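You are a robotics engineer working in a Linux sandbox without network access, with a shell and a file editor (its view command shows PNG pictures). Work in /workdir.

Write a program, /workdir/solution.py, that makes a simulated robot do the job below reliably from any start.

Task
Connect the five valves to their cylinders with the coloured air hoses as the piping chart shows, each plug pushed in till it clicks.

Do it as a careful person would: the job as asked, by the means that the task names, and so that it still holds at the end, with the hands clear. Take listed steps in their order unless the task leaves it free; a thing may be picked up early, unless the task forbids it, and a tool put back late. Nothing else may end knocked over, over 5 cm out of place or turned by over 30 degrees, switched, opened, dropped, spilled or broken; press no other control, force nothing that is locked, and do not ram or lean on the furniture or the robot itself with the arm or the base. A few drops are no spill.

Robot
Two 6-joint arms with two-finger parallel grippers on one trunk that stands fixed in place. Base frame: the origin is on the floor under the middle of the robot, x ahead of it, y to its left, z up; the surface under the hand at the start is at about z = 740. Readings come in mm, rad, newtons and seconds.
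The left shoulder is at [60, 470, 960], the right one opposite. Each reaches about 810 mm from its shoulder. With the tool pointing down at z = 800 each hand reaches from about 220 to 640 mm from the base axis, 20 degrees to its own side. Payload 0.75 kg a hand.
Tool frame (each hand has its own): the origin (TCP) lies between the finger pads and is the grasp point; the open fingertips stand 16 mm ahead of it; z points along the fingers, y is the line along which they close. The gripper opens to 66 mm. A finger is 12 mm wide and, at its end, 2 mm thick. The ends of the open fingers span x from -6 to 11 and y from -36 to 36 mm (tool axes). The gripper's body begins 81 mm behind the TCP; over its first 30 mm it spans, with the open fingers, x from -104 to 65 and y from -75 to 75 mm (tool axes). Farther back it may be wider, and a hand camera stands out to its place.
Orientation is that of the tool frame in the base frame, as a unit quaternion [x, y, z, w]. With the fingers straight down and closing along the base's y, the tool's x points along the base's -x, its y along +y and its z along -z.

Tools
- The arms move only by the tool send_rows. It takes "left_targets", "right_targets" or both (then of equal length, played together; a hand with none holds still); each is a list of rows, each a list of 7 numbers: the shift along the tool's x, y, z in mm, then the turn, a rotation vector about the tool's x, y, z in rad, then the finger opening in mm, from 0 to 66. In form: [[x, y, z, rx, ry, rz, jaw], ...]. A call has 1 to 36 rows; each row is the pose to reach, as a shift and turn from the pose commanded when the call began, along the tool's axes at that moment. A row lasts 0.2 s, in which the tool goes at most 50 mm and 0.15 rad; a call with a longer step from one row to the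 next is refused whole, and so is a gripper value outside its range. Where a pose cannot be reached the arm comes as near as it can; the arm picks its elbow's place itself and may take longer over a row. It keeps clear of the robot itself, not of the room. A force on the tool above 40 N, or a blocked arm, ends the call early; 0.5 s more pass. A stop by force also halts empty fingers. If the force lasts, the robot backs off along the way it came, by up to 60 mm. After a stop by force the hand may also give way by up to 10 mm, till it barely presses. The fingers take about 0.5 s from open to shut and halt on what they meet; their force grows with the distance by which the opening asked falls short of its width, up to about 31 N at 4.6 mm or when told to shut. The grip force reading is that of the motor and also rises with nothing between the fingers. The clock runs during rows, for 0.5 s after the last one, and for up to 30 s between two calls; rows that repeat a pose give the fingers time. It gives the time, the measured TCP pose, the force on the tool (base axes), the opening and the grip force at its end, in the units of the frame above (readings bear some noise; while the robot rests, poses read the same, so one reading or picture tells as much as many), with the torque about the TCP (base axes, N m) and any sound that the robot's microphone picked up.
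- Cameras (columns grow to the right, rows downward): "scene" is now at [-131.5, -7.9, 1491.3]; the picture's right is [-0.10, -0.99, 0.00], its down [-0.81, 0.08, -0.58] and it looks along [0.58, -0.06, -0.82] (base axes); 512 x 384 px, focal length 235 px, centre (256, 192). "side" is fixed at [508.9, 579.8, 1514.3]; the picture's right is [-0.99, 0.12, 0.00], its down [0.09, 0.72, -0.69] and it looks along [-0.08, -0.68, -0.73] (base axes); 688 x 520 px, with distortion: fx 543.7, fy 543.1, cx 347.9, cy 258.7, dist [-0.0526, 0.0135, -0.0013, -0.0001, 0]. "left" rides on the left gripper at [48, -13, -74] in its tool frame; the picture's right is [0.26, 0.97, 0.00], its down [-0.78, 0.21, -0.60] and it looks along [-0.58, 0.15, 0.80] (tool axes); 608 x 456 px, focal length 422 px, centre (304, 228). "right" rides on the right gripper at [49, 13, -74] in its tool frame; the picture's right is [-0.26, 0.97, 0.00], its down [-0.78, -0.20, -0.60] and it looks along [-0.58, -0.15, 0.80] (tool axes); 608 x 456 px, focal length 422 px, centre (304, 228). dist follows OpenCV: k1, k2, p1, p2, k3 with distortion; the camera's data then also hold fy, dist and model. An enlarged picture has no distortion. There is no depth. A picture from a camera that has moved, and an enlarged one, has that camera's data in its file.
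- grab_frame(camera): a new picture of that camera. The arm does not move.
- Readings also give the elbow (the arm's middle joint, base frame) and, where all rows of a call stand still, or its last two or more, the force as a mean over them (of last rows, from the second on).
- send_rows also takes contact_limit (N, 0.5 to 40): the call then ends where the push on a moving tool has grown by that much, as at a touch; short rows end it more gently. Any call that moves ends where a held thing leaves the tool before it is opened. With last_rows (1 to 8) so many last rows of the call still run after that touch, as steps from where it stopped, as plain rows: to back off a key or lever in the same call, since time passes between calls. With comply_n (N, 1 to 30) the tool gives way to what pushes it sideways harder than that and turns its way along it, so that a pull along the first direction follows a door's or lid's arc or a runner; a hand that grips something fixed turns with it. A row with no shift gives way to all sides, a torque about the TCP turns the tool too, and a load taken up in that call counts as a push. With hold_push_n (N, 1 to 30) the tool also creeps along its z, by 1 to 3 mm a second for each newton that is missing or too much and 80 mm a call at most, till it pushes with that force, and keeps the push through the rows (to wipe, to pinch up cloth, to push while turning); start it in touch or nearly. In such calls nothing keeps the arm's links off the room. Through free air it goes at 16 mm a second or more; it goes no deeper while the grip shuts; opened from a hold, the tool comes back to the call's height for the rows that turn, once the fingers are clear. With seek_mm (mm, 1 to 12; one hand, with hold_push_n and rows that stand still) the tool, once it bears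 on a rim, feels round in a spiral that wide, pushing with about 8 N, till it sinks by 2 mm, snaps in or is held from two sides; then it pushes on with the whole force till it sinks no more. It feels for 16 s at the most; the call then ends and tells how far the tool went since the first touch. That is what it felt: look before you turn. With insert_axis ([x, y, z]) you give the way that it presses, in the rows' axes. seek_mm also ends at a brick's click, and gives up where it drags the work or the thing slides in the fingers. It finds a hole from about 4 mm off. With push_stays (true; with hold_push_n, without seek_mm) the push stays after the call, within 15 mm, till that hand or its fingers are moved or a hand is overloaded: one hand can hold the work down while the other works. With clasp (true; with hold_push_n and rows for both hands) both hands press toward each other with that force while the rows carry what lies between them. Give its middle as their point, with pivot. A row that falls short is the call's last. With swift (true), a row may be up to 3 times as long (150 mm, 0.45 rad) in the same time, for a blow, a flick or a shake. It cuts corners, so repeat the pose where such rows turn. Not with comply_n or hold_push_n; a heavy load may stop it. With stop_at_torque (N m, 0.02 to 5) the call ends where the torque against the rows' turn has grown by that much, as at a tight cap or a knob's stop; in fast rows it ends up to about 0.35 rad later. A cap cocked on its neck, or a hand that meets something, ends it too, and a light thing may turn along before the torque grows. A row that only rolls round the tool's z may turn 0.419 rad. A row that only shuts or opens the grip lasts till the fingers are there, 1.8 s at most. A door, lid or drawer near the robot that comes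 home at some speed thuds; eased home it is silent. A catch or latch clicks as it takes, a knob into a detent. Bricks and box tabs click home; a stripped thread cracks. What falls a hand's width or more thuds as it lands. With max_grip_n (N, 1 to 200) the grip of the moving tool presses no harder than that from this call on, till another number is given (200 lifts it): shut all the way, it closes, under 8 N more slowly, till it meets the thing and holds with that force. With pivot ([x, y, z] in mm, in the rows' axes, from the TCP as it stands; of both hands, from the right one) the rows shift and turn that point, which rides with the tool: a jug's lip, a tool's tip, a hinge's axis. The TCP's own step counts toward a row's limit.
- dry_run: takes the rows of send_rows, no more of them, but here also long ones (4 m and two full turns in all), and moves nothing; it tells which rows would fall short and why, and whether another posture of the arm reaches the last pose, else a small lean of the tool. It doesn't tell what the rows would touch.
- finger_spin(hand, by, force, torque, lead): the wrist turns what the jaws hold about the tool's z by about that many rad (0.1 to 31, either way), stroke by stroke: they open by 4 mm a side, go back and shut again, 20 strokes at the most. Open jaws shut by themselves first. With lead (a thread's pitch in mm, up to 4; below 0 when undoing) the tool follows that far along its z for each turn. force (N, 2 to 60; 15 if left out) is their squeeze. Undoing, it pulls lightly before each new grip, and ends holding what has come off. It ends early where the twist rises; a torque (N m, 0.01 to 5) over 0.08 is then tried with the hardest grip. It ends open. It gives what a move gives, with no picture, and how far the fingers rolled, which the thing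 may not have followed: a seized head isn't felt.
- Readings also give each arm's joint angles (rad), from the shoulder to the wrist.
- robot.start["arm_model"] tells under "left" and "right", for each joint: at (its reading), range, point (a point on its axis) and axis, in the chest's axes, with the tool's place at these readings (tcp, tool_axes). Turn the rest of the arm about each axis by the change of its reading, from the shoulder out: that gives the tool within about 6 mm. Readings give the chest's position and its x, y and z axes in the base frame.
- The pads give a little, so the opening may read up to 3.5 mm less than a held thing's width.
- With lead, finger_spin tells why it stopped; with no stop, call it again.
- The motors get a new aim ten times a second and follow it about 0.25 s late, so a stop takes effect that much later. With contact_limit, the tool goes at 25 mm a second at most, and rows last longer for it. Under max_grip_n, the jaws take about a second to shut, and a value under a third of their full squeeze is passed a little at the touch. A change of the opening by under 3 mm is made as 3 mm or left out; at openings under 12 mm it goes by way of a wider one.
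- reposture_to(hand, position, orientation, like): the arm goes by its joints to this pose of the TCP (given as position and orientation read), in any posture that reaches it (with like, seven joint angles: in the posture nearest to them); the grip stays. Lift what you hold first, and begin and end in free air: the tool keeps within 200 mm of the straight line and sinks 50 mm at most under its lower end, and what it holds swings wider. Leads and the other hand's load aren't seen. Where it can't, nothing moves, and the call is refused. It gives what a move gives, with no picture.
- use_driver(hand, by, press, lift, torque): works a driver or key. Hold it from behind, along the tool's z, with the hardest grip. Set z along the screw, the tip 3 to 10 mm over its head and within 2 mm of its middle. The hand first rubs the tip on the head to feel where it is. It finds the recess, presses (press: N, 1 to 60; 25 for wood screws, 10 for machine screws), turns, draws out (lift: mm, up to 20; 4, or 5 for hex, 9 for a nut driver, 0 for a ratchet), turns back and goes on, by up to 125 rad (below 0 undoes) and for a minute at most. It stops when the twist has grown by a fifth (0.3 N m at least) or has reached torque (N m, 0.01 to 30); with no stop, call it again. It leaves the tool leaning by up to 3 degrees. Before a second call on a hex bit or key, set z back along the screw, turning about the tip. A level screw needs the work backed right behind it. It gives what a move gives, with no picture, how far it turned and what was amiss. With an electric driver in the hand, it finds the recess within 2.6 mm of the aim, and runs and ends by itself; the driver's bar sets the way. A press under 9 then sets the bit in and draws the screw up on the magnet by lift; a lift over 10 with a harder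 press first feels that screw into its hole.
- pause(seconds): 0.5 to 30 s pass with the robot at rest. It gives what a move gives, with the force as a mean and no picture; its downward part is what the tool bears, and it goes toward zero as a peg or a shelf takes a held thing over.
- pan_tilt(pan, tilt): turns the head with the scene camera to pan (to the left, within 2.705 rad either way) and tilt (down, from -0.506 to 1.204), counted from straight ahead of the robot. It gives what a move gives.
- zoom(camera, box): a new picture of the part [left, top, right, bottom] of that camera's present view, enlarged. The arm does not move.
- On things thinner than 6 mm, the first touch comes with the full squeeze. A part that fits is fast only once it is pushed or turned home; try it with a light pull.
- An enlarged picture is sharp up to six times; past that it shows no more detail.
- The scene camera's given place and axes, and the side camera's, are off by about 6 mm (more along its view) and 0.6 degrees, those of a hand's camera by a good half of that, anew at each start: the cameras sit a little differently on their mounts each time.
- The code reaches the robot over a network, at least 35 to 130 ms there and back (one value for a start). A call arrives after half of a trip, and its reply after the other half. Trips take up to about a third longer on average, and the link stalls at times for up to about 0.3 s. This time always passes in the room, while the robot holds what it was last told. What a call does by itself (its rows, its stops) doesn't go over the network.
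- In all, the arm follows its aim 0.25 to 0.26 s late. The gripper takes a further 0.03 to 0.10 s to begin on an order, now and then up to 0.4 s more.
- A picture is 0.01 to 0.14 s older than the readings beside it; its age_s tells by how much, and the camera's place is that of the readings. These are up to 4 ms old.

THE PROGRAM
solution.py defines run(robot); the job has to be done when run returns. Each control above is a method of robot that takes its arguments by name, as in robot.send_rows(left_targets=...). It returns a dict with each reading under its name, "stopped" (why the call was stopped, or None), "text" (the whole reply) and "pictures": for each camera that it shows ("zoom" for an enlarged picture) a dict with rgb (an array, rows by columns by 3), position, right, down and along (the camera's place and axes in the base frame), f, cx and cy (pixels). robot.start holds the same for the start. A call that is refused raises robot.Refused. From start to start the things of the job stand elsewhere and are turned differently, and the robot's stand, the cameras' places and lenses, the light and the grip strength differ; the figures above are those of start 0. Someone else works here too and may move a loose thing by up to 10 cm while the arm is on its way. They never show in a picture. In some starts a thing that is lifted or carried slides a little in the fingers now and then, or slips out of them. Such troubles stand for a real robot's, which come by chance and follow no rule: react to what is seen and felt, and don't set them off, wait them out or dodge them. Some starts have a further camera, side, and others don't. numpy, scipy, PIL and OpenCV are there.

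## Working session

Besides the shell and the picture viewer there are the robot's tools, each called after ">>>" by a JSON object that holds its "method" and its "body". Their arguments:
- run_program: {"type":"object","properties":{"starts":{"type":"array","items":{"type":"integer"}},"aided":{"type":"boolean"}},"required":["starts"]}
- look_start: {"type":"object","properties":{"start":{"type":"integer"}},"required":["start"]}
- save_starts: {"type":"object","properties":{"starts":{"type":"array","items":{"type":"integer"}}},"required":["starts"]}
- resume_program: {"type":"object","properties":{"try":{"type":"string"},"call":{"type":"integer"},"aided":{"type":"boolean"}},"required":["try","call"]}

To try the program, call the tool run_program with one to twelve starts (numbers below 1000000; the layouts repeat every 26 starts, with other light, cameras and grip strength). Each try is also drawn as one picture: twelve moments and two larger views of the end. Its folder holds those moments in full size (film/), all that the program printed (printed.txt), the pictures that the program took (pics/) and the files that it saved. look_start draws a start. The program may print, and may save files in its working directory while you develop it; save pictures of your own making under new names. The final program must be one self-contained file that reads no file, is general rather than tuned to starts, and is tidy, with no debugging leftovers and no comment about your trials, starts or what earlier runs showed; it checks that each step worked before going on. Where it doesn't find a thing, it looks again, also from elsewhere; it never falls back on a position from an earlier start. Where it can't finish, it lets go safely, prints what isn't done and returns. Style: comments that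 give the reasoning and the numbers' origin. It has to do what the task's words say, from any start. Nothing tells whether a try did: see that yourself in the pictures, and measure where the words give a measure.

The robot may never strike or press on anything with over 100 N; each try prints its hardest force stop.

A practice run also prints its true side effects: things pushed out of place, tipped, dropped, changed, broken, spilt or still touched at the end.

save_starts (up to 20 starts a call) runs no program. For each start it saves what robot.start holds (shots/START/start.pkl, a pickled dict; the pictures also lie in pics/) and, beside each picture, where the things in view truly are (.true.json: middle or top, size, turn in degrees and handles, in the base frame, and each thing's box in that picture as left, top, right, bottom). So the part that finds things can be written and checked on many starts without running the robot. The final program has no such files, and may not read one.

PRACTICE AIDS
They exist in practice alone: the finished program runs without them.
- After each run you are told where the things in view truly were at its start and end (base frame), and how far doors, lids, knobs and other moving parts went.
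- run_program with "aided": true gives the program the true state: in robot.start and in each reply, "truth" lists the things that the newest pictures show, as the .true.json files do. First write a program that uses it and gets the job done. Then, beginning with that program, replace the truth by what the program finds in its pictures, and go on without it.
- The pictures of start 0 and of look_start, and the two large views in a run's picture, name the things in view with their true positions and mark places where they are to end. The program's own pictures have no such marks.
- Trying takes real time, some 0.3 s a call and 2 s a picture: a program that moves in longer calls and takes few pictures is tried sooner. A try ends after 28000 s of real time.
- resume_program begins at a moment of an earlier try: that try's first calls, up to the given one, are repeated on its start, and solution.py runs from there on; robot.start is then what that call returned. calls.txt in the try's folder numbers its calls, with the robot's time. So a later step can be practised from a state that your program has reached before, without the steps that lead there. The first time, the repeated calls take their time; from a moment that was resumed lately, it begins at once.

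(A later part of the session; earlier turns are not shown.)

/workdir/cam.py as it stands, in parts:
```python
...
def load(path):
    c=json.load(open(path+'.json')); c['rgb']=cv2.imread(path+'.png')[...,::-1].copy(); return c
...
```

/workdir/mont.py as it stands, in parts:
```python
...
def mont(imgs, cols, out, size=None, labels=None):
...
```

View /workdir/v/a.png

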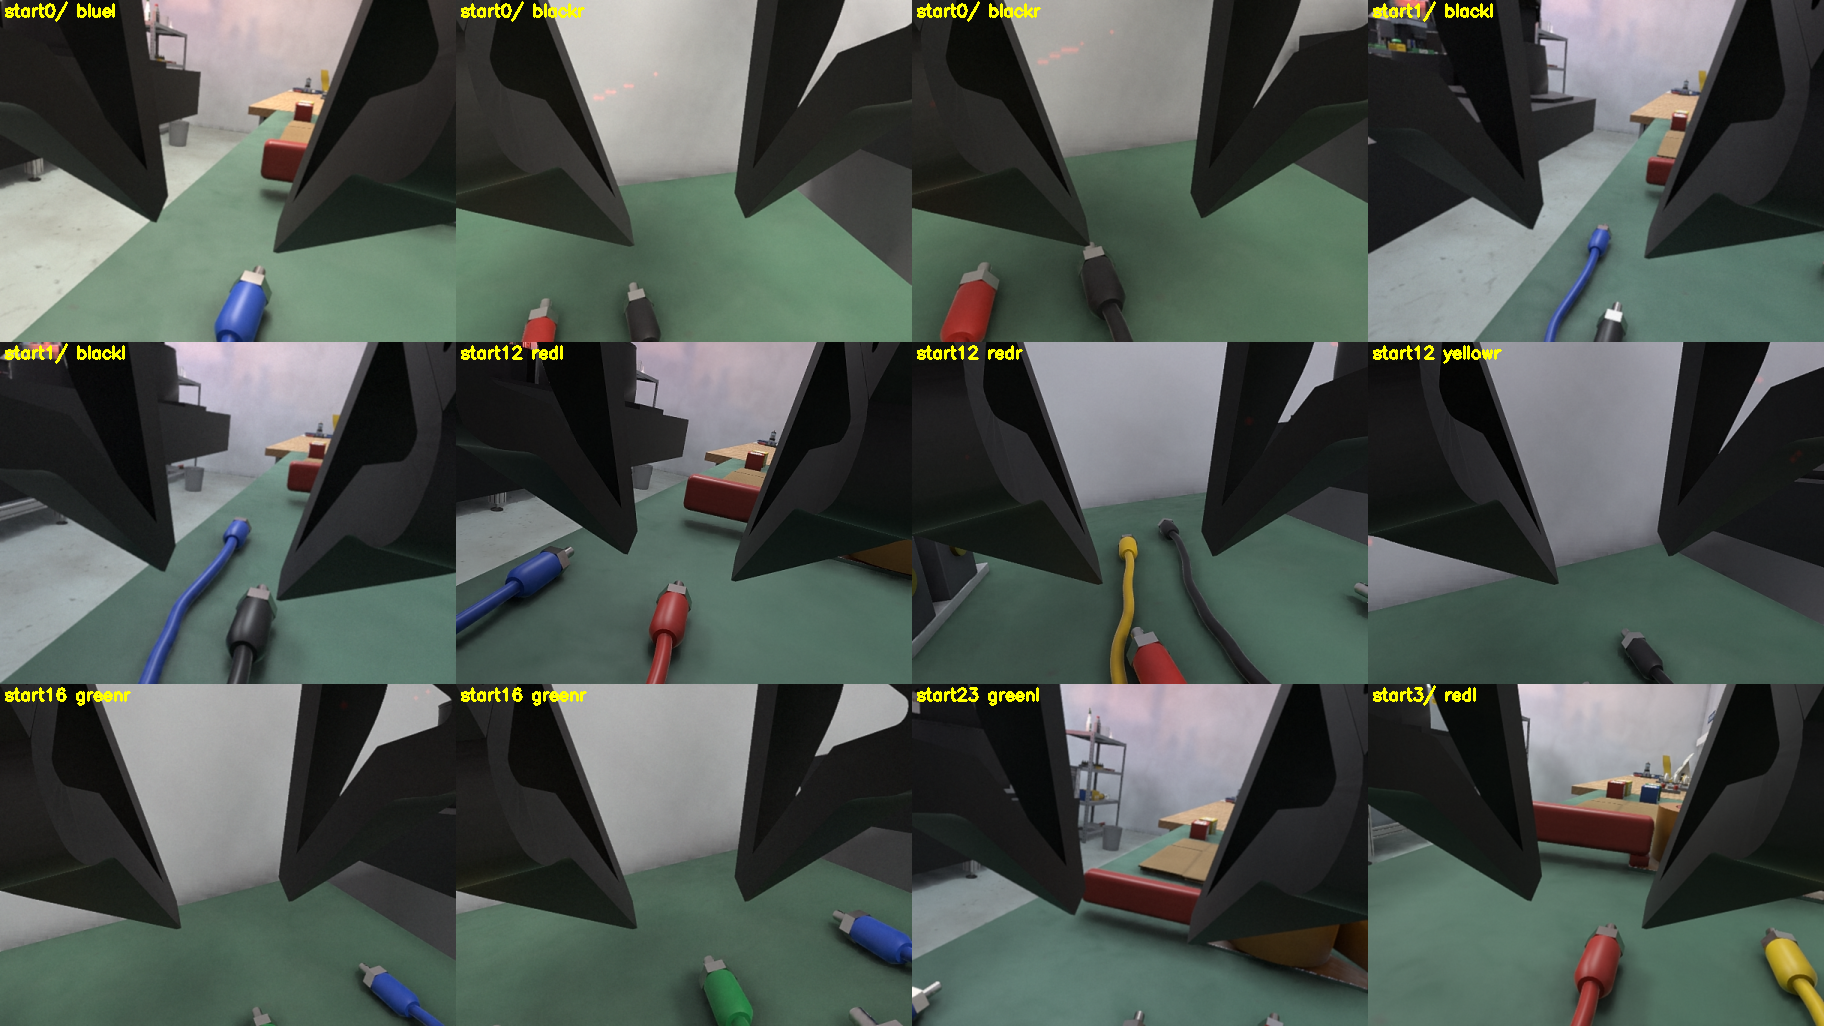

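```bash
cd /workdir && ls && cat kin.py && cat lib1.py && cat mk.sh
```

```text
ba0.py
ba0h.py
cam.py
e1.py
e2.py
e3.py
e4.py
e5.py
e6.py
e7.py
fing.py
fing2.py
fing3.py
fr0.py
fr1.py
fr2.py
kid.py
kin.py
last.py
lib0.py
lib1.py
mfit.py
mk.sh
mont.py
pd0.py
pics
rect.py
runs
sfm.pkl
sfm.py
shots
solution.py
start0
start0_model.py
t1.py
t2.py
v
views0.pkl
vis.py
import numpy as np
from scipy.spatial.transform import Rotation as Ro
def unit(v):
    v=np.asarray(v,float); return v/np.linalg.norm(v)
def axrot(a,t):
    x,y,z=a; c,s=np.cos(t),np.sin(t); C=1-c
    return np.array([[c+x*x*C,x*y*C-z*s,x*z*C+y*s],[x*y*C+z*s,c+y*y*C,y*z*C-x*s],[x*z*C-y*s,y*z*C+x*s,c+z*z*C]])
def ortho(M):
    u,_,v=np.linalg.svd(M); return u@v
def wrap(a): return (a+np.pi)%(2*np.pi)-np.pi
def turn_between(a,u,v):
    return np.arctan2(a@np.cross(u,v),u@v-(a@u)*(a@v))
class Arm:
    J=[0,1,3,4,5,6]
    def __init__(s,start,h):
        m=start['arm_model'][h]; C=np.array(start['chest axes'],float).T; o=np.array(start['chest position'],float)
        s.at=np.array(m['at'])[s.J]; s.lim=np.array(m['range'])[s.J]
        s.pt=np.array(m['point'])[s.J]@C.T+o; s.ax=np.array([unit(C@a) for a in np.array(m['axis'])[s.J]])
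        s.p0=C@m['tcp']+o; s.R0=ortho(C@np.array(m['tool_axes']).T)
        s.w=s.R0.T@(s.pt[4]-s.p0)
    def chain(s,q):
        R=np.eye(3); t=np.zeros(3); out=[]
        for a,c,d in zip(s.ax,s.pt,q-s.at):
            out.append((R@c+t,R@a))
            r=axrot(a,d); t=t+R@(c-r@c); R=R@r
        return R@s.p0+t,R@s.R0,out
    def fk(s,q): return s.chain(q)[:2]
    def ik(s,p,R,flip=False):
        S,E,W0=s.pt[1],s.pt[2],s.pt[4]; W=p+R@s.w; a=s.ax
        d1=turn_between(a[0],W0-S,W-S)
        l1,l2,d=np.linalg.norm(E-S),np.linalg.norm(W0-E),np.linalg.norm(W-S)
        c=(d*d-l1*l1-l2*l2)/(2*l1*l2)
        if abs(c)>1: return None
        b0=turn_between(a[2],E-S,W0-E); d3=np.sign(b0)*np.arccos(c)-b0
        R1=axrot(a[0],d1); R3=axrot(a[2],d3)
        d2=turn_between(a[1],E+R3@(W0-E)-S,R1.T@(W-S))
        M=(R1@axrot(a[1],d2)@R3).T@R@s.R0.T
        g=M@a[5]
        b0=turn_between(a[4],a[3],a[5]); ang=np.arccos(np.clip(a[3]@g,-1,1))
        best=None
        for d5 in (ang-b0,-ang-b0):
            d5=wrap(s.at[4]+d5)-s.at[4]
            if (s.at[4]+d5>0)!=flip: best=d5
        if best is None: return None
        R5=axrot(a[4],best); d4=turn_between(a[3],R5@a[5],g)
        N=(axrot(a[3],d4)@R5).T@M
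        d6=turn_between(a[5],a[4],N@a[4])
        return wrap(s.at+[d1,d2,d3,d4,best,d6])
    def margin(s,q):
        if q is None: return -9
        return min((q-s.lim[:,0]).min(),(s.lim[:,1]-q).min())
import numpy as np, cv2, pickle, time
from scipy.spatial.transform import Rotation as Ro
np.set_printoptions(precision=1,suppress=True,linewidth=200)
def rot(ax,deg): return Ro.from_euler(ax,deg,degrees=True).as_matrix()
DOWN=np.diag([-1.,1,-1])
def ori(yaw,tilt,roll=0): return rot('z',yaw)@rot('y',-tilt)@DOWN@rot('z',roll)
LOG=[]
def save(): pickle.dump(LOG,open('log.pkl','wb'))
class H:
    def __init__(s,robot,h):
        s.r=robot;s.h=h;s.A=Arm(robot.start if 'arm_model' in robot.start else START0,h);s.last=robot.start;s.jaw=66;s.cmd=None;s.tag=''
    def note(s,r):
        s.last=r;h=s.h
        s.q=np.array(r[h+'_joint angles'])[Arm.J];s.p=np.array(r[h+'_position']);s.R=Ro.from_quat(r[h+'_orientation']).as_matrix()
        s.qc=s.A.ik(*s.cmd);s.F=np.array(r.get(h+'_mean force',r[h+'_wrist_force']))
        LOG.append(dict(kind='move',h=h,tag=s.tag,cmd=s.cmd,qc=s.qc,q=s.q,p=s.p,R=s.R,F=s.F,M=r[h+'_ft_torque'],gap=r[h+'_finger_gap'],stop=r['stopped'],text=r['text'],truth=r.get('truth')))
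        if r['stopped']: print('STOP',r['stopped'][:150])
        for l in r['text'].split('\n'):
            if 'sound' in l or 'click' in l: print('SOUND',l,{k:v for k,v in r.items() if 'sound' in k})
        return r
    def repost(s,p,R):
        s.cmd=(np.array(p,float),R)
        return s.note(s.r.reposture_to(hand=s.h,position=list(map(float,p)),orientation=Ro.from_matrix(R).as_quat().tolist()))
    def send(s,poses,jaw=None,hold=2,**k):
        if jaw is not None: s.jaw=jaw
        p0,R0=s.cmd
        rows=[[*map(float,R0.T@(p-p0)),*map(float,Ro.from_matrix(R0.T@R).as_rotvec()),float(s.jaw)] for p,R in poses]
        r=s.r.send_rows(**{s.h+'_targets':rows+rows[-1:]*hold},**k);s.cmd=poses[-1]
        if r['stopped'] and 'measured one' in r['stopped']: s.cmd=(np.array(r[s.h+'_position']),Ro.from_quat(r[s.h+'_orientation']).as_matrix())
        return s.note(r)
    def line(s,p,R=None,step=30,turn=.12,**k):
        p0,R0=s.cmd;R=R0 if R is None else R;p=np.array(p,float);w=Ro.from_matrix(R@R0.T).as_rotvec()
        n=int(max(1,np.ceil(np.linalg.norm(p-p0)/step),np.ceil(np.linalg.norm(w)/turn)))
        return s.send([(p0+(p-p0)*i/n,Ro.from_rotvec(w*i/n).as_matrix()@R0) for i in range(1,n+1)],**k)
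    def joints(s,q,n=1,**k):
        return s.send([s.A.fk(s.qc+(q-s.qc)*i/n) for i in range(1,n+1)],**k)
    def jac(s,pt=None,q=None):
        p,R,ch=s.A.chain(s.q if q is None else q);pt=p if pt is None else pt
        return np.array([np.r_[np.cross(a,pt-c),a] for c,a in ch]).T
    def look(s,cam=None,box=None):
        r=s.r.zoom(camera=cam or s.h,box=box) if box else s.r.grab_frame(camera=cam or s.h)
        LOG.append(dict(kind='pic',h=s.h,cam=cam or s.h,tag=s.tag,pic=list(r['pictures'].values())[0],q=s.q,p=s.p,R=s.R,truth=r.get('truth'),gap=s.last[s.h+'_finger_gap']));s.truth=r.get('truth');return r
    def show(s): print(s.tag,'p',s.p,'lag',(s.qc-s.q)*1e3,'F',s.F,'M',s.last[s.h+'_ft_torque'],'gap',s.last[s.h+'_finger_gap'])
#!/bin/bash
cat kin.py start0_model.py lib1.py "$@" > solution.py
```

```bash
cd /workdir && cat vis.py && cat fing3.py && cat e6.py && cat e7.py && cat mont.py last.py
```

```text
import cv2
import numpy as np
from scipy.spatial.transform import Rotation as Ro
from kin import *
# ---- VIS
LUM, YEL, GRN, PAPER = range(4)
def rotvec(w):
    t=np.linalg.norm(w)
    return np.eye(3) if t<1e-9 else axrot(np.asarray(w)/t,t)
def frame(R=np.eye(3),p=(0,0,0)):
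    T=np.eye(4);T[:3,:3]=R;T[:3,3]=p;return T
def inv(T): return frame(T[:3,:3].T,-T[:3,:3].T@T[:3,3])
def apply(T,P): return np.asarray(P,float)@T[:3,:3].T+T[:3,3]
def nudge(x): return frame(rotvec(x[3:6]),x[:3])
def sample(img,uv):
    m=(np.asarray(uv,np.float32)-.5).reshape(-1,uv.shape[-2] if uv.ndim>2 else 1,2)
    out=cv2.remap(img,m[...,0],m[...,1],cv2.INTER_LINEAR,borderMode=cv2.BORDER_REPLICATE)
    return out.reshape(uv.shape[:-1]+img.shape[2:])
class View:
    def __init__(s,pic):
        s.rgb=np.ascontiguousarray(pic['rgb']);s.f=float(pic['f']);s.c=np.array([pic['cx'],pic['cy']],float)
        s.size=np.array(s.rgb.shape[1::-1])
        s.pose=frame(ortho(np.array([pic['right'],pic['down'],pic['along']],float).T),pic['position'])
        r,g,b=cv2.split(np.log(cv2.GaussianBlur(s.rgb.astype(np.float32),(0,0),.7)+10))
        lum=(r+g+b)/3;yel=(r+g)/2-b
        s.ch=cv2.merge([lum,yel,2*g-r-b,lum+2*(r-b)])
    def pixels(s,P):
        return s.c+s.f*P[...,:2]/np.maximum(P[...,2:],1.)
    def inside(s,uv,m=3): return np.all((uv>m)&(uv<s.size-m),-1)
    def rays(s,uv): return np.concatenate([(np.asarray(uv,float)-s.c)/s.f,np.ones(np.shape(uv)[:-1]+(1,))],-1)
class Edges:
    """Points on edges; `up` points to the side on which the channel is higher."""
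    def __init__(s): s.rows=[]
    def add(s,P,T,up,ch,sd,least,tag=0):
        P=np.atleast_2d(P);n=len(P)
        s.rows.append(np.c_[P,np.broadcast_to(T,(n,3)),np.broadcast_to(up,(n,3)),np.tile([ch,sd,least,tag],(n,1))])
    def line(s,a,b,up,ch,sd,least,step=2.5,tag=0):
        a,b=np.array(a,float),np.array(b,float);n=max(2,int(np.linalg.norm(b-a)/step))
        s.add(a+np.outer((np.arange(n)+.5)/n,b-a),unit(b-a),up,ch,sd,least,tag)
    def table(s): return np.vstack(s.rows)
def place_edges(view,E,T,mask):
    P=apply(T,E[:,:3]);uv=view.pixels(P)
    t=view.pixels(P+.1*E[:,3:6]@T[:3,:3].T)-uv;u=view.pixels(P+.1*E[:,6:9]@T[:3,:3].T)-uv
    n=t[:,::-1]*[1,-1];n/=np.linalg.norm(n,axis=1,keepdims=True)+1e-9
    n*=np.sign((n*u).sum(1))[:,None]
    ok=(P[:,2]>25)&view.inside(uv,4)
    if mask is not None: ok&=sample(mask,uv)==0
    return E[ok],uv[ok],n[ok],view.f/P[ok,2]
def find_edges(view,E,uv,n,reach):
    r=int(np.ceil(2*reach))+6;t=np.arange(-r,r+1)*.5
    side=n[:,::-1]*[1,-1];rows=np.arange(len(E))
    prof=sum(sample(view.ch,uv[:,None]+k*side[:,None]+t[:,None]*n[:,None])[rows,:,E[:,9].astype(int)] for k in(-1,0,1))/3
    step=(prof[:,7:-1]+prof[:,6:-2]+prof[:,5:-3]-prof[:,3:-5]-prof[:,2:-6]-prof[:,1:-7])/3;t=t[4:-4]
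    peak=(step[:,1:-1]>=step[:,:-2])&(step[:,1:-1]>step[:,2:])&(step[:,1:-1]>E[:,11:12])
    score=peak*np.minimum(step[:,1:-1]/E[:,11:12],4)*np.exp(-(t[1:-1]/(reach+.5))**2)+peak*1e-3*step[:,1:-1]
    k=score.argmax(1)+1;a,b,c=step[rows,k-1],step[rows,k],step[rows,k+1]
    return t[k]+.25*(a-c)/np.minimum(a-2*b+c,-1e-6),score.max(1)>0
def fit_edges(view,edges,pose,sigma,reaches,mask=None,x=None,keep=None):
    sigma=np.asarray(sigma,float);x=np.zeros(len(sigma)) if x is None else np.array(x,float)
    H=np.diag(sigma**-2.);good=np.zeros(0,bool);E=np.zeros((0,13))
    for reach in reaches:
        T=pose(x);E,uv,n,scale=place_edges(view,edges(inv(T)[:3,3]),T,mask)
        if len(E)<6: good=np.zeros(len(E),bool);break
        d,found=find_edges(view,E,uv,n,reach);goal=((uv+d[:,None]*n)*n).sum(1)
        sd=np.hypot(E[:,10]*scale,.25)
        off=lambda y:(view.pixels(apply(pose(y),E[:,:3]))*n).sum(1)-goal
        r=off(x);J=np.array([(off(x+e)-r)/e.sum() for e in np.diag(sigma*1e-3)]).T
        dx=np.zeros(len(x))
        for wide in (reach/2,reach/4,reach/8,reach/8):
            e=r+J@dx;tol=np.maximum(1.5*sd,wide)
            w=found/(1+(e/tol)**2)**2/np.maximum(sd,wide/2)**2/4
            H=J.T@(w[:,None]*J)+np.diag(sigma**-2.)
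            dx=-np.linalg.solve(H,J.T@(w*r)+x/sigma**2)
        x=x+dx;good=found&(abs(r+J@dx)<2.5*sd)
        if keep is not None: keep[:]=[E,uv,n,d,good]
    return x,np.linalg.inv(H),E,good
def coarse_shift(view,E,T,mask,reach,rolls=(0,)):
    """Shift and roll of the picture that best lays the edges on it; returned as a camera turn."""
    E,uv,n,_=place_edges(view,E,T,mask)
    if len(E)<6: return np.eye(4)
    sm=cv2.GaussianBlur(view.ch,(0,0),1.5);gy,gx=np.gradient(sm,axis=(0,1))
    if mask is not None: gx,gy=gx*(mask==0)[...,None],gy*(mask==0)[...,None]
    pad=reach+40;G=[[np.pad(g[...,c],pad) for g in(gx,gy)] for c in range(4)]
    best=(-1e9,)
    for roll in rolls:
        r=axrot([0,0,1],roll)[:2,:2];at=((uv-view.c)@r.T+view.c).astype(int)+pad;S=0
        for (u,v),m,e in zip(at,n@r.T,E):
            box=np.s_[v-reach:v+reach+1:2,u-reach:u+reach+1:2];gx,gy=G[int(e[9])]
            along=m[0]*gx[box]+m[1]*gy[box]-abs(m[1]*gx[box]-m[0]*gy[box])
            S=S+np.clip(along*4/e[11],0,1.5)/(e[10]+.2)
        v,u=np.unravel_index(S.argmax(),S.shape)
        best=max(best,(S.max(),2*u-reach,2*v-reach,roll))
    _,du,dv,roll=best
    mid=view.rays(uv.mean(0));k=view.f*(mid@mid)**.75
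    return frame(rotvec([-dv/k,du/k,0])@axrot([0,0,1],roll))
PORT_Y=np.array([232.2,166.2,84.6,42.3,0,-42.3,-84.6,-166.2,-232.2,-298.2])
M=dict(ring=9.3,lip=4.4,bore=3.4,face=4.,label_x=8.,label_w=12.,label_z0=23.,label_z1=47.,block=22.5,top=20.,foot=-30.,plate_x=1.,bench=-38.,tag_w=21.,tag_z0=113.5,tag_z1=132.5,lift=-25.,valve_w=16.,valve_z=50.,rear=3.5,rear_r=9.3)
def manifold_edges(eye,M=M,PORT_Y=PORT_Y):
    E=Edges();X,Y,Z=np.eye(3)
    a=np.arange(24)*np.pi/12;out=np.c_[0*a,np.cos(a),np.sin(a)];tan=np.cross(X,out)
    for i,y in enumerate(PORT_Y):
        c=y*Y;wall=out@unit(eye-c)
        E.add(c+M['ring']*out[wall<0],tan[wall<0],-out[wall<0],YEL,.15,.12,i+1)
        E.add(c+M['rear']*X+M['rear_r']*out[wall>.1],tan[wall>.1],-out[wall>.1],YEL,.3,.12,i+1)
        E.add(c+M['lip']*out,tan,out,YEL,.12,.12,i+1)
        E.add(c+M['bore']*out,tan,out,LUM,.12,.12,i+1)
        def plate(x,w,z0,z1,ch,sd,least):
            for k in(-1,1): E.line((x,y+k*w,z0+1),(x,y+k*w,z1-1),-k*Y,ch,sd,least)
            for k,z in((-1,z0),(1,z1)): E.line((x,y-w+1,z),(x,y+w-1,z),-k*Z,ch,sd,least)
        if 2<=i<=6: plate(M['label_x'],M['label_w'],M['label_z0'],M['label_z1'],PAPER,.15,.1)
        else:
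            dz=M['lift']*(i==9)
            plate(M['face'],M['tag_w'],M['tag_z0']+dz,M['tag_z1']+dz,LUM,.25,.2)
            for k in(-1,1):
                if k*(eye[1]-y)<M['block']-2: E.line((M['face'],y+k*M['block'],M['foot']+2),(M['face'],y+k*M['block'],M['top']-4),k*Y,LUM,.4,.1,4)
            E.line((M['face'],y-20,M['foot']),(M['face'],y+20,M['foot']),-Z,LUM,.4,.15,4)
    E.line((M['plate_x'],-335,M['bench']),(M['plate_x'],270,M['bench']),-Z,GRN,.4,.06,4)
    return E.table()
# ---- END
def draw(view,keep,k=1):
    E,uv,n,d,good=keep;im=(255*(view.rgb[...,::-1]/255.)**.7).astype('uint8');im=cv2.resize(im,None,fx=k,fy=k,interpolation=cv2.INTER_CUBIC)
    for p,g in zip(uv,good): cv2.circle(im,tuple(int(v*16) for v in p*k-.5),int(16*.7),(255,255,0) if g else (0,0,255),-1,cv2.LINE_AA,4)
    return im
from vis import *
import pickle
from mont import mont
np.set_printoptions(precision=2,suppress=True,linewidth=200)
F=dict(A=[12.45,-.1,10.83],A2=[12,1.4,11.7],B=[3.57,-.3,9.9],Bi=[-12.73,4.05,-30.13],Ao=[20.57,18.02,-28.31])
F={k:np.array(v)+[-1.49,0,-.2] for k,v in F.items()}
def finger_edges(gap,F=F):
    E=Edges()
    for s in(-1,1):
        P={k:np.array([v[0],s*(v[1]+gap/2),v[2]]) for k,v in F.items()}
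        E.line(P['A'],P['B'],[0,0,1],LUM,.2,.25,1.)
        E.line(P['B'],P['Bi'],[-1,0,0],LUM,.2,.25,2.)
        E.line(P['A2'],P['Ao'],[1,s*.5,0],LUM,.2,.25,2.)
    return E.table()
X=[];ims=[]
for n in range(26):
    s=pickle.load(open(f'shots/{n}/start.pkl','rb'))
    for h in('left','right'):
        v=View(s['pictures'][h]);Tc=inv(v.pose)@frame(Ro.from_quat(s[h+'_orientation']).as_matrix(),s[h+'_position'])
        E=finger_edges(s[h+'_finger_gap']);keep=[]
        x,cov,_,good=fit_edges(v,lambda e:E,lambda x:nudge(x)@Tc,[3,3,4,.006,.006,.006],[20,12,6,3,2],keep=keep)
        X.append(x);print(n,h,x[:3],np.degrees(x[3:]),good.mean().round(2),np.sqrt(np.diag(cov))[:3],v.f,inv(Tc)[:3,3])
        if n<4: ims.append(draw(v,keep,1))
X=np.array(X);print(X[::2].mean(0),X[1::2].mean(0),X.std(0))
mont(ims[:6],3,'v/a.png')
def plug(b,col,near):
    t=min([t for t in b.truth if t['name']==col+' hose plug'],key=lambda t:np.linalg.norm(np.subtract(t['centre'],near)))
    hose=[u for u in b.truth if u['name']==col+' air hose'];c=np.array(t['centre'])
    e=min(hose[0]['corners'],key=lambda x:np.linalg.norm(x-c)) if hose else c
    print('     truth',c,'tilt',t['tilt'],'yaw',t['yaw'],'c-end',c-e);return c
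K=np.array([69,240,240,23,100,9.])
def run(robot):
    b=H(robot,'left');b.jaw=0;b.cmd=(np.array([460,2,800.]),ori(-3.5,39));b.note(robot.pause(seconds=.5))
    b.tag='app';b.line([475,-4,804],ori(-3.5,41))
    goal=np.array([0,1.2,795.8])
    for x in(484,490,495,499,502):
        goal[0]=x;d=goal-b.p;d[1:]*=.7;d[0]=max(d[0],2)
        b.line(b.cmd[0]+d,step=3)
    b.look();b.show();plug(b,'blue',b.p)
    F=0
    for i in range(14):
        x0=b.p[0]
        dF=2 if i==0 else 0 if adv>1 else 3
        F+=dF;b.tag=f'F{F}'
        J=b.jac(b.p+[14,12,-15]);step=2 if i==0 or adv>1 else adv
        dq=J[:3].T@[dF/1000,0,0]/K+np.linalg.solve(J,[step,0,0,0,0,0])
        r=b.joints(b.qc+dq,2);b.look();b.show();plug(b,'blue',b.p);adv=b.p[0]-x0
        if r['stopped'] or 'click' in r['text']: print(r['text']);break
    b.look('side',[260,270,340,330])
    save()
def box(pic,P,w):
    d=np.array(P)-pic['position'];u=pic['cx']+pic['f']*(d@pic['right'])/(d@pic['along']);v=pic['cy']+pic['f']*(d@pic['down'])/(d@pic['along'])
    k=w*pic['f']/(d@pic['along'])/2
    return [int(u-k),int(v-.75*k),int(u+k),int(v+.75*k)]
def run(robot):
    L=H(robot,'left');R=H(robot,'right');LOG.append(dict(kind='start',start=robot.start))
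    park=lambda b,s:b.repost([330,s*430,1000],ori(-s*10,10))
    park(L,1);park(R,-1);r=robot.pan_tilt(pan=-.05,tilt=.85);print(list(r['pictures']))
    L.tag='scene';pic=L.look('scene')['pictures']['scene'];T=L.truth
    for P,w in(([420,150,750],560),([420,-250,750],560),([790,-80,1000],520)): L.look('scene',box(pic,P,w))
    for b,s in((L,1),(R,-1)):
        b.tag='cal'
        for p,y,t in(((330,150,900),0,30),((350,80,880),30,35),((330,270,880),-30,20),((380,120,830),0,38)):
            b.repost([p[0],s*p[1]-20,p[2]],ori(s*y,t));b.look()
        b.tag='hover';n=0
        for t in T:
            if 'plug' not in t['name'] or t['centre'][2]>760 or t['centre'][0]>440 or n>2: continue
            c=np.array(t['centre']);hose=[u for u in T if u['name']==t['name'].split()[0]+' air hose'][0]
            e=min(hose['corners'],key=lambda x:np.linalg.norm(x-c));d=unit((c-e)*[1,1,0]);O=ori(np.degrees(np.arctan2(d[1],d[0])),38)
            p=c-d*35+[0,0,62];q=b.A.ik(p,O)
            if b.A.margin(q)<.1 or q[4]<.3 or c[1]*s<0: continue
            b.tag='hover '+t['name'].split()[0];b.repost(p+[0,0,50]-d*25,O);b.look();b.line(p,jaw=36);b.look();b.line(p+[0,0,70]);n+=1
        park(b,s)
    save()
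import cv2, numpy as np, sys
def mont(imgs, cols, out, size=None, labels=None):
    ims=[]
    for i,im in enumerate(imgs):
        if isinstance(im,str): im=cv2.imread(im)
        if im is None: im=np.zeros((100,100,3),np.uint8)
        if size: im=cv2.resize(im,size,interpolation=cv2.INTER_AREA if im.shape[1]>size[0] else cv2.INTER_CUBIC)
        im=im.copy()
        if labels: cv2.putText(im,str(labels[i]),(4,16),0,0.55,(0,255,255),2)
        ims.append(im)
    h=max(i.shape[0] for i in ims); w=max(i.shape[1] for i in ims)
    rows=(len(ims)+cols-1)//cols
    M=np.zeros((rows*h,cols*w,3),np.uint8)
    for i,im in enumerate(ims):
        r,c=divmod(i,cols); M[r*h:r*h+im.shape[0],c*w:c*w+im.shape[1]]=im
    cv2.imwrite(out,M)
if __name__=='__main__':
    mont(sys.argv[3:],int(sys.argv[2]),sys.argv[1],labels=[s.split('/')[-1][:-4] for s in sys.argv[3:]])
import sys,glob,cv2
from mont import mont
d=sorted(glob.glob('runs/*'))[-1] if len(sys.argv)<4 else sys.argv[3]
f=[x for x in sorted(glob.glob(d+'/pics/*.png')) if '/000_' not in x]
f=f[-int(sys.argv[1]):]
cols=int(sys.argv[2]);w=min(608,1824//cols)
def ld(x):
    im=cv2.imread(x)
    return im[::-1,::-1] if ('left' in x or 'right' in x) else im
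mont([ld(x) for x in f],cols,'v/a.png',size=(w,w*3//4),labels=[x.split('/')[-1][:-4] for x in f]);print(d)
```

View /workdir/start0/pics/000_scene.png

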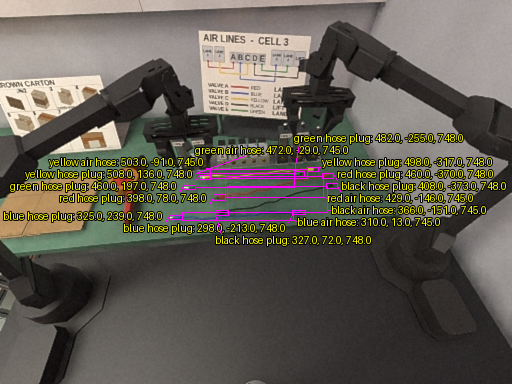

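```bash
cd /workdir && cat > t3.py <<'E'
import pickle,cv2,numpy as np
from mont import mont
L=pickle.load(open('runs/015_start3/log.pkl','rb'))
P=[l for l in L if l['kind']=='pic']
print([(p['cam'],p['tag']) for p in P])
mont([p['pic']['rgb'][...,::-1] for p in P[:4]],2,'v/a.png',size=(768,576))
mont([p['pic']['rgb'][::-1,::-1,::-1] for p in P[4:13]],3,'v/b.png')
print(L[0]['start'].keys())
print(P[0]['truth'][:4])
print({k:v for k,v in P[1]['pic'].items() if k!='rgb'})
E
python3 t3.py; cat mfit.py | head -60
```

```text
[('scene', 'scene'), ('scene', 'scene'), ('scene', 'scene'), ('scene', 'scene'), ('left', 'cal'), ('left', 'cal'), ('left', 'cal'), ('left', 'cal'), ('left', 'hover red'), ('left', 'hover red'), ('right', 'cal'), ('right', 'cal'), ('right', 'cal'), ('right', 'cal'), ('right', 'hover red'), ('right', 'hover red'), ('right', 'hover blue'), ('right', 'hover blue'), ('right', 'hover green'), ('right', 'hover green')]
dict_keys(['stopped', 'text', 'time_s', 'left_position', 'left_orientation', 'left_wrist_force', 'left_ft_torque', 'left_finger_gap', 'left_gripper_force', 'left_joint angles', 'left_elbow', 'right_position', 'right_orientation', 'right_wrist_force', 'right_ft_torque', 'right_finger_gap', 'right_gripper_force', 'right_joint angles', 'right_elbow', 'chest position', 'chest axes', 'head pan, tilt', 'truth', 'pictures', 'arm_model'])
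[{'name': 'red air hose', 'centre': [419.0, -26.0, 745.0], 'corners': [[423.0, 178.0, 748.0], [415.0, -229.0, 748.0], [415.0, -229.0, 748.0], [423.0, 178.0, 748.0]], 'top_z': 750.0}, {'name': 'red hose plug', 'centre': [423.0, 201.0, 748.0], 'size': [16.0, 16.0, 45.0], 'yaw': 177.0, 'tilt': 90, 'foot_top_z': [740.0, 756.0]}, {'name': 'red hose plug', 'centre': [415.0, -252.0, 748.0], 'size': [16.0, 16.0, 45.0], 'yaw': -57.0, 'tilt': 89, 'foot_top_z': [740.0, 756.0]}, {'name': 'blue air hose', 'centre': [322.0, -205.0, 745.0], 'corners': [[306.0, -2.0, 748.0], [339.0, -409.0, 748.0], [339.0, -409.0, 748.0], [306.0, -2.0, 748.0]], 'top_z': 749.0}]
{'position': array([-124.9,   -4.3, 1499.6]), 'right': array([-0.0522, -0.9986,  0.    ]), 'down': array([-0.7492,  0.0391, -0.6612]), 'along': array([ 0.6603, -0.0345, -0.7502]), 'f': 836.2, 'cx': 424.8, 'cy': 109.2, 'age_s': 0.036}
from vis import *
import vis,pickle
from mont import mont
from scipy.optimize import least_squares
np.set_printoptions(precision=2,suppress=True,linewidth=200)
C,X=pickle.load(open('sfm.pkl','rb'));O=frame(p=[541.6,-27.4,778.5])
V=[];T=[];N=[]
for c in C:
    n=c['name'].strip('/')
    if n[:3] in('010','017','007','000'): continue
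    v=View(c);V.append(v);T.append(inv(v.pose)@O);N.append(n)
def fmask(v):
    m=(cv2.GaussianBlur(v.rgb,(0,0),1.5).max(2)<42).astype('uint8');m=cv2.morphologyEx(m,cv2.MORPH_OPEN,np.ones((15,15)));return cv2.dilate(m,np.ones((7,7)))*255
names=list(M);x=np.array([M[k] for k in names]+list(PORT_Y[[0,1,2,7,8,9]]))
def unpack(x):
    y=x[len(names):];return dict(zip(names,x)),np.array([y[0],y[1],y[2],y[2]/2,0,-y[2]/2,-y[2],y[3],y[4],y[5]])
for it in range(4):
    m,py=unpack(x);obs=[];ims=[]
    for i,v in enumerate(V):
        keep=[];T0=T[i];mask=fmask(v)
        e,_,_,good=fit_edges(v,lambda eye:manifold_edges(eye,m,py),lambda e:T0@nudge(e),[3,3,3,.02,.02,.02],[5,3] if it==0 else [3,2],mask,keep=keep)
        T[i]=T0@nudge(e);eye=inv(T[i])[:3,3];E=manifold_edges(eye,m,py);E[:,12]=np.arange(len(E))
        E,uv,n,sc=place_edges(v,E,T[i],mask);d,f=find_edges(v,E,uv,n,3)
        obs.append((eye,E[f,12].astype(int),n[f],((uv+d[:,None]*n)*n).sum(1)[f],np.hypot(E[f,10]*sc[f],.25),len(manifold_edges(eye,m,py))));ims.append(draw(v,keep,1))
    # linear in the model numbers
    base=[manifold_edges(o[0],m,py)[:,:3] for o in obs];D=[]
    for o,b in zip(obs,base):
        dd=[]
        for k in range(len(x)):
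            y=x.copy();y[k]+=1e-4;e=manifold_edges(o[0],*unpack(y))[:,:3]
            if len(e)!=len(b): y[k]-=2e-4;e=2*b-manifold_edges(o[0],*unpack(y))[:,:3]
            dd.append((e-b)[o[1]]/1e-4 if len(e)==len(b) else 0*b[o[1]])
        D.append(np.array(dd))
    def res(z):
        r=[z[:len(x)]/3,[(x[-4]+z[len(x)-4]-84.6)*100]]
        for i,(o,b,dd,v) in enumerate(zip(obs,base,D,V)):
            P=b[o[1]]+np.tensordot(z[:len(x)],dd,1)
            r.append(((v.pixels(apply(T[i]@nudge(z[len(x)+6*i:][:6]*[1,1,1,.01,.01,.01]),P))*o[2]).sum(1)-o[3])/o[4])
        return np.concatenate(r)
    z=least_squares(res,np.zeros(len(x)+6*len(V)),loss='cauchy',max_nfev=15).x
    x=x+z[:len(x)]+1e-3;T=[T[i]@nudge(z[len(x)+6*i:][:6]*[1,1,1,.01,.01,.01]) for i in range(len(V))]
    print({k:round(float(v),2) for k,v in unpack(x)[0].items()},unpack(x)[1],np.median(abs(res(z))))
mont([ims[N.index(k)][::-1,::-1] for k in('013_left','020_left','034_right','041_right','046_right','029_left')],3,'v/a.png')
```

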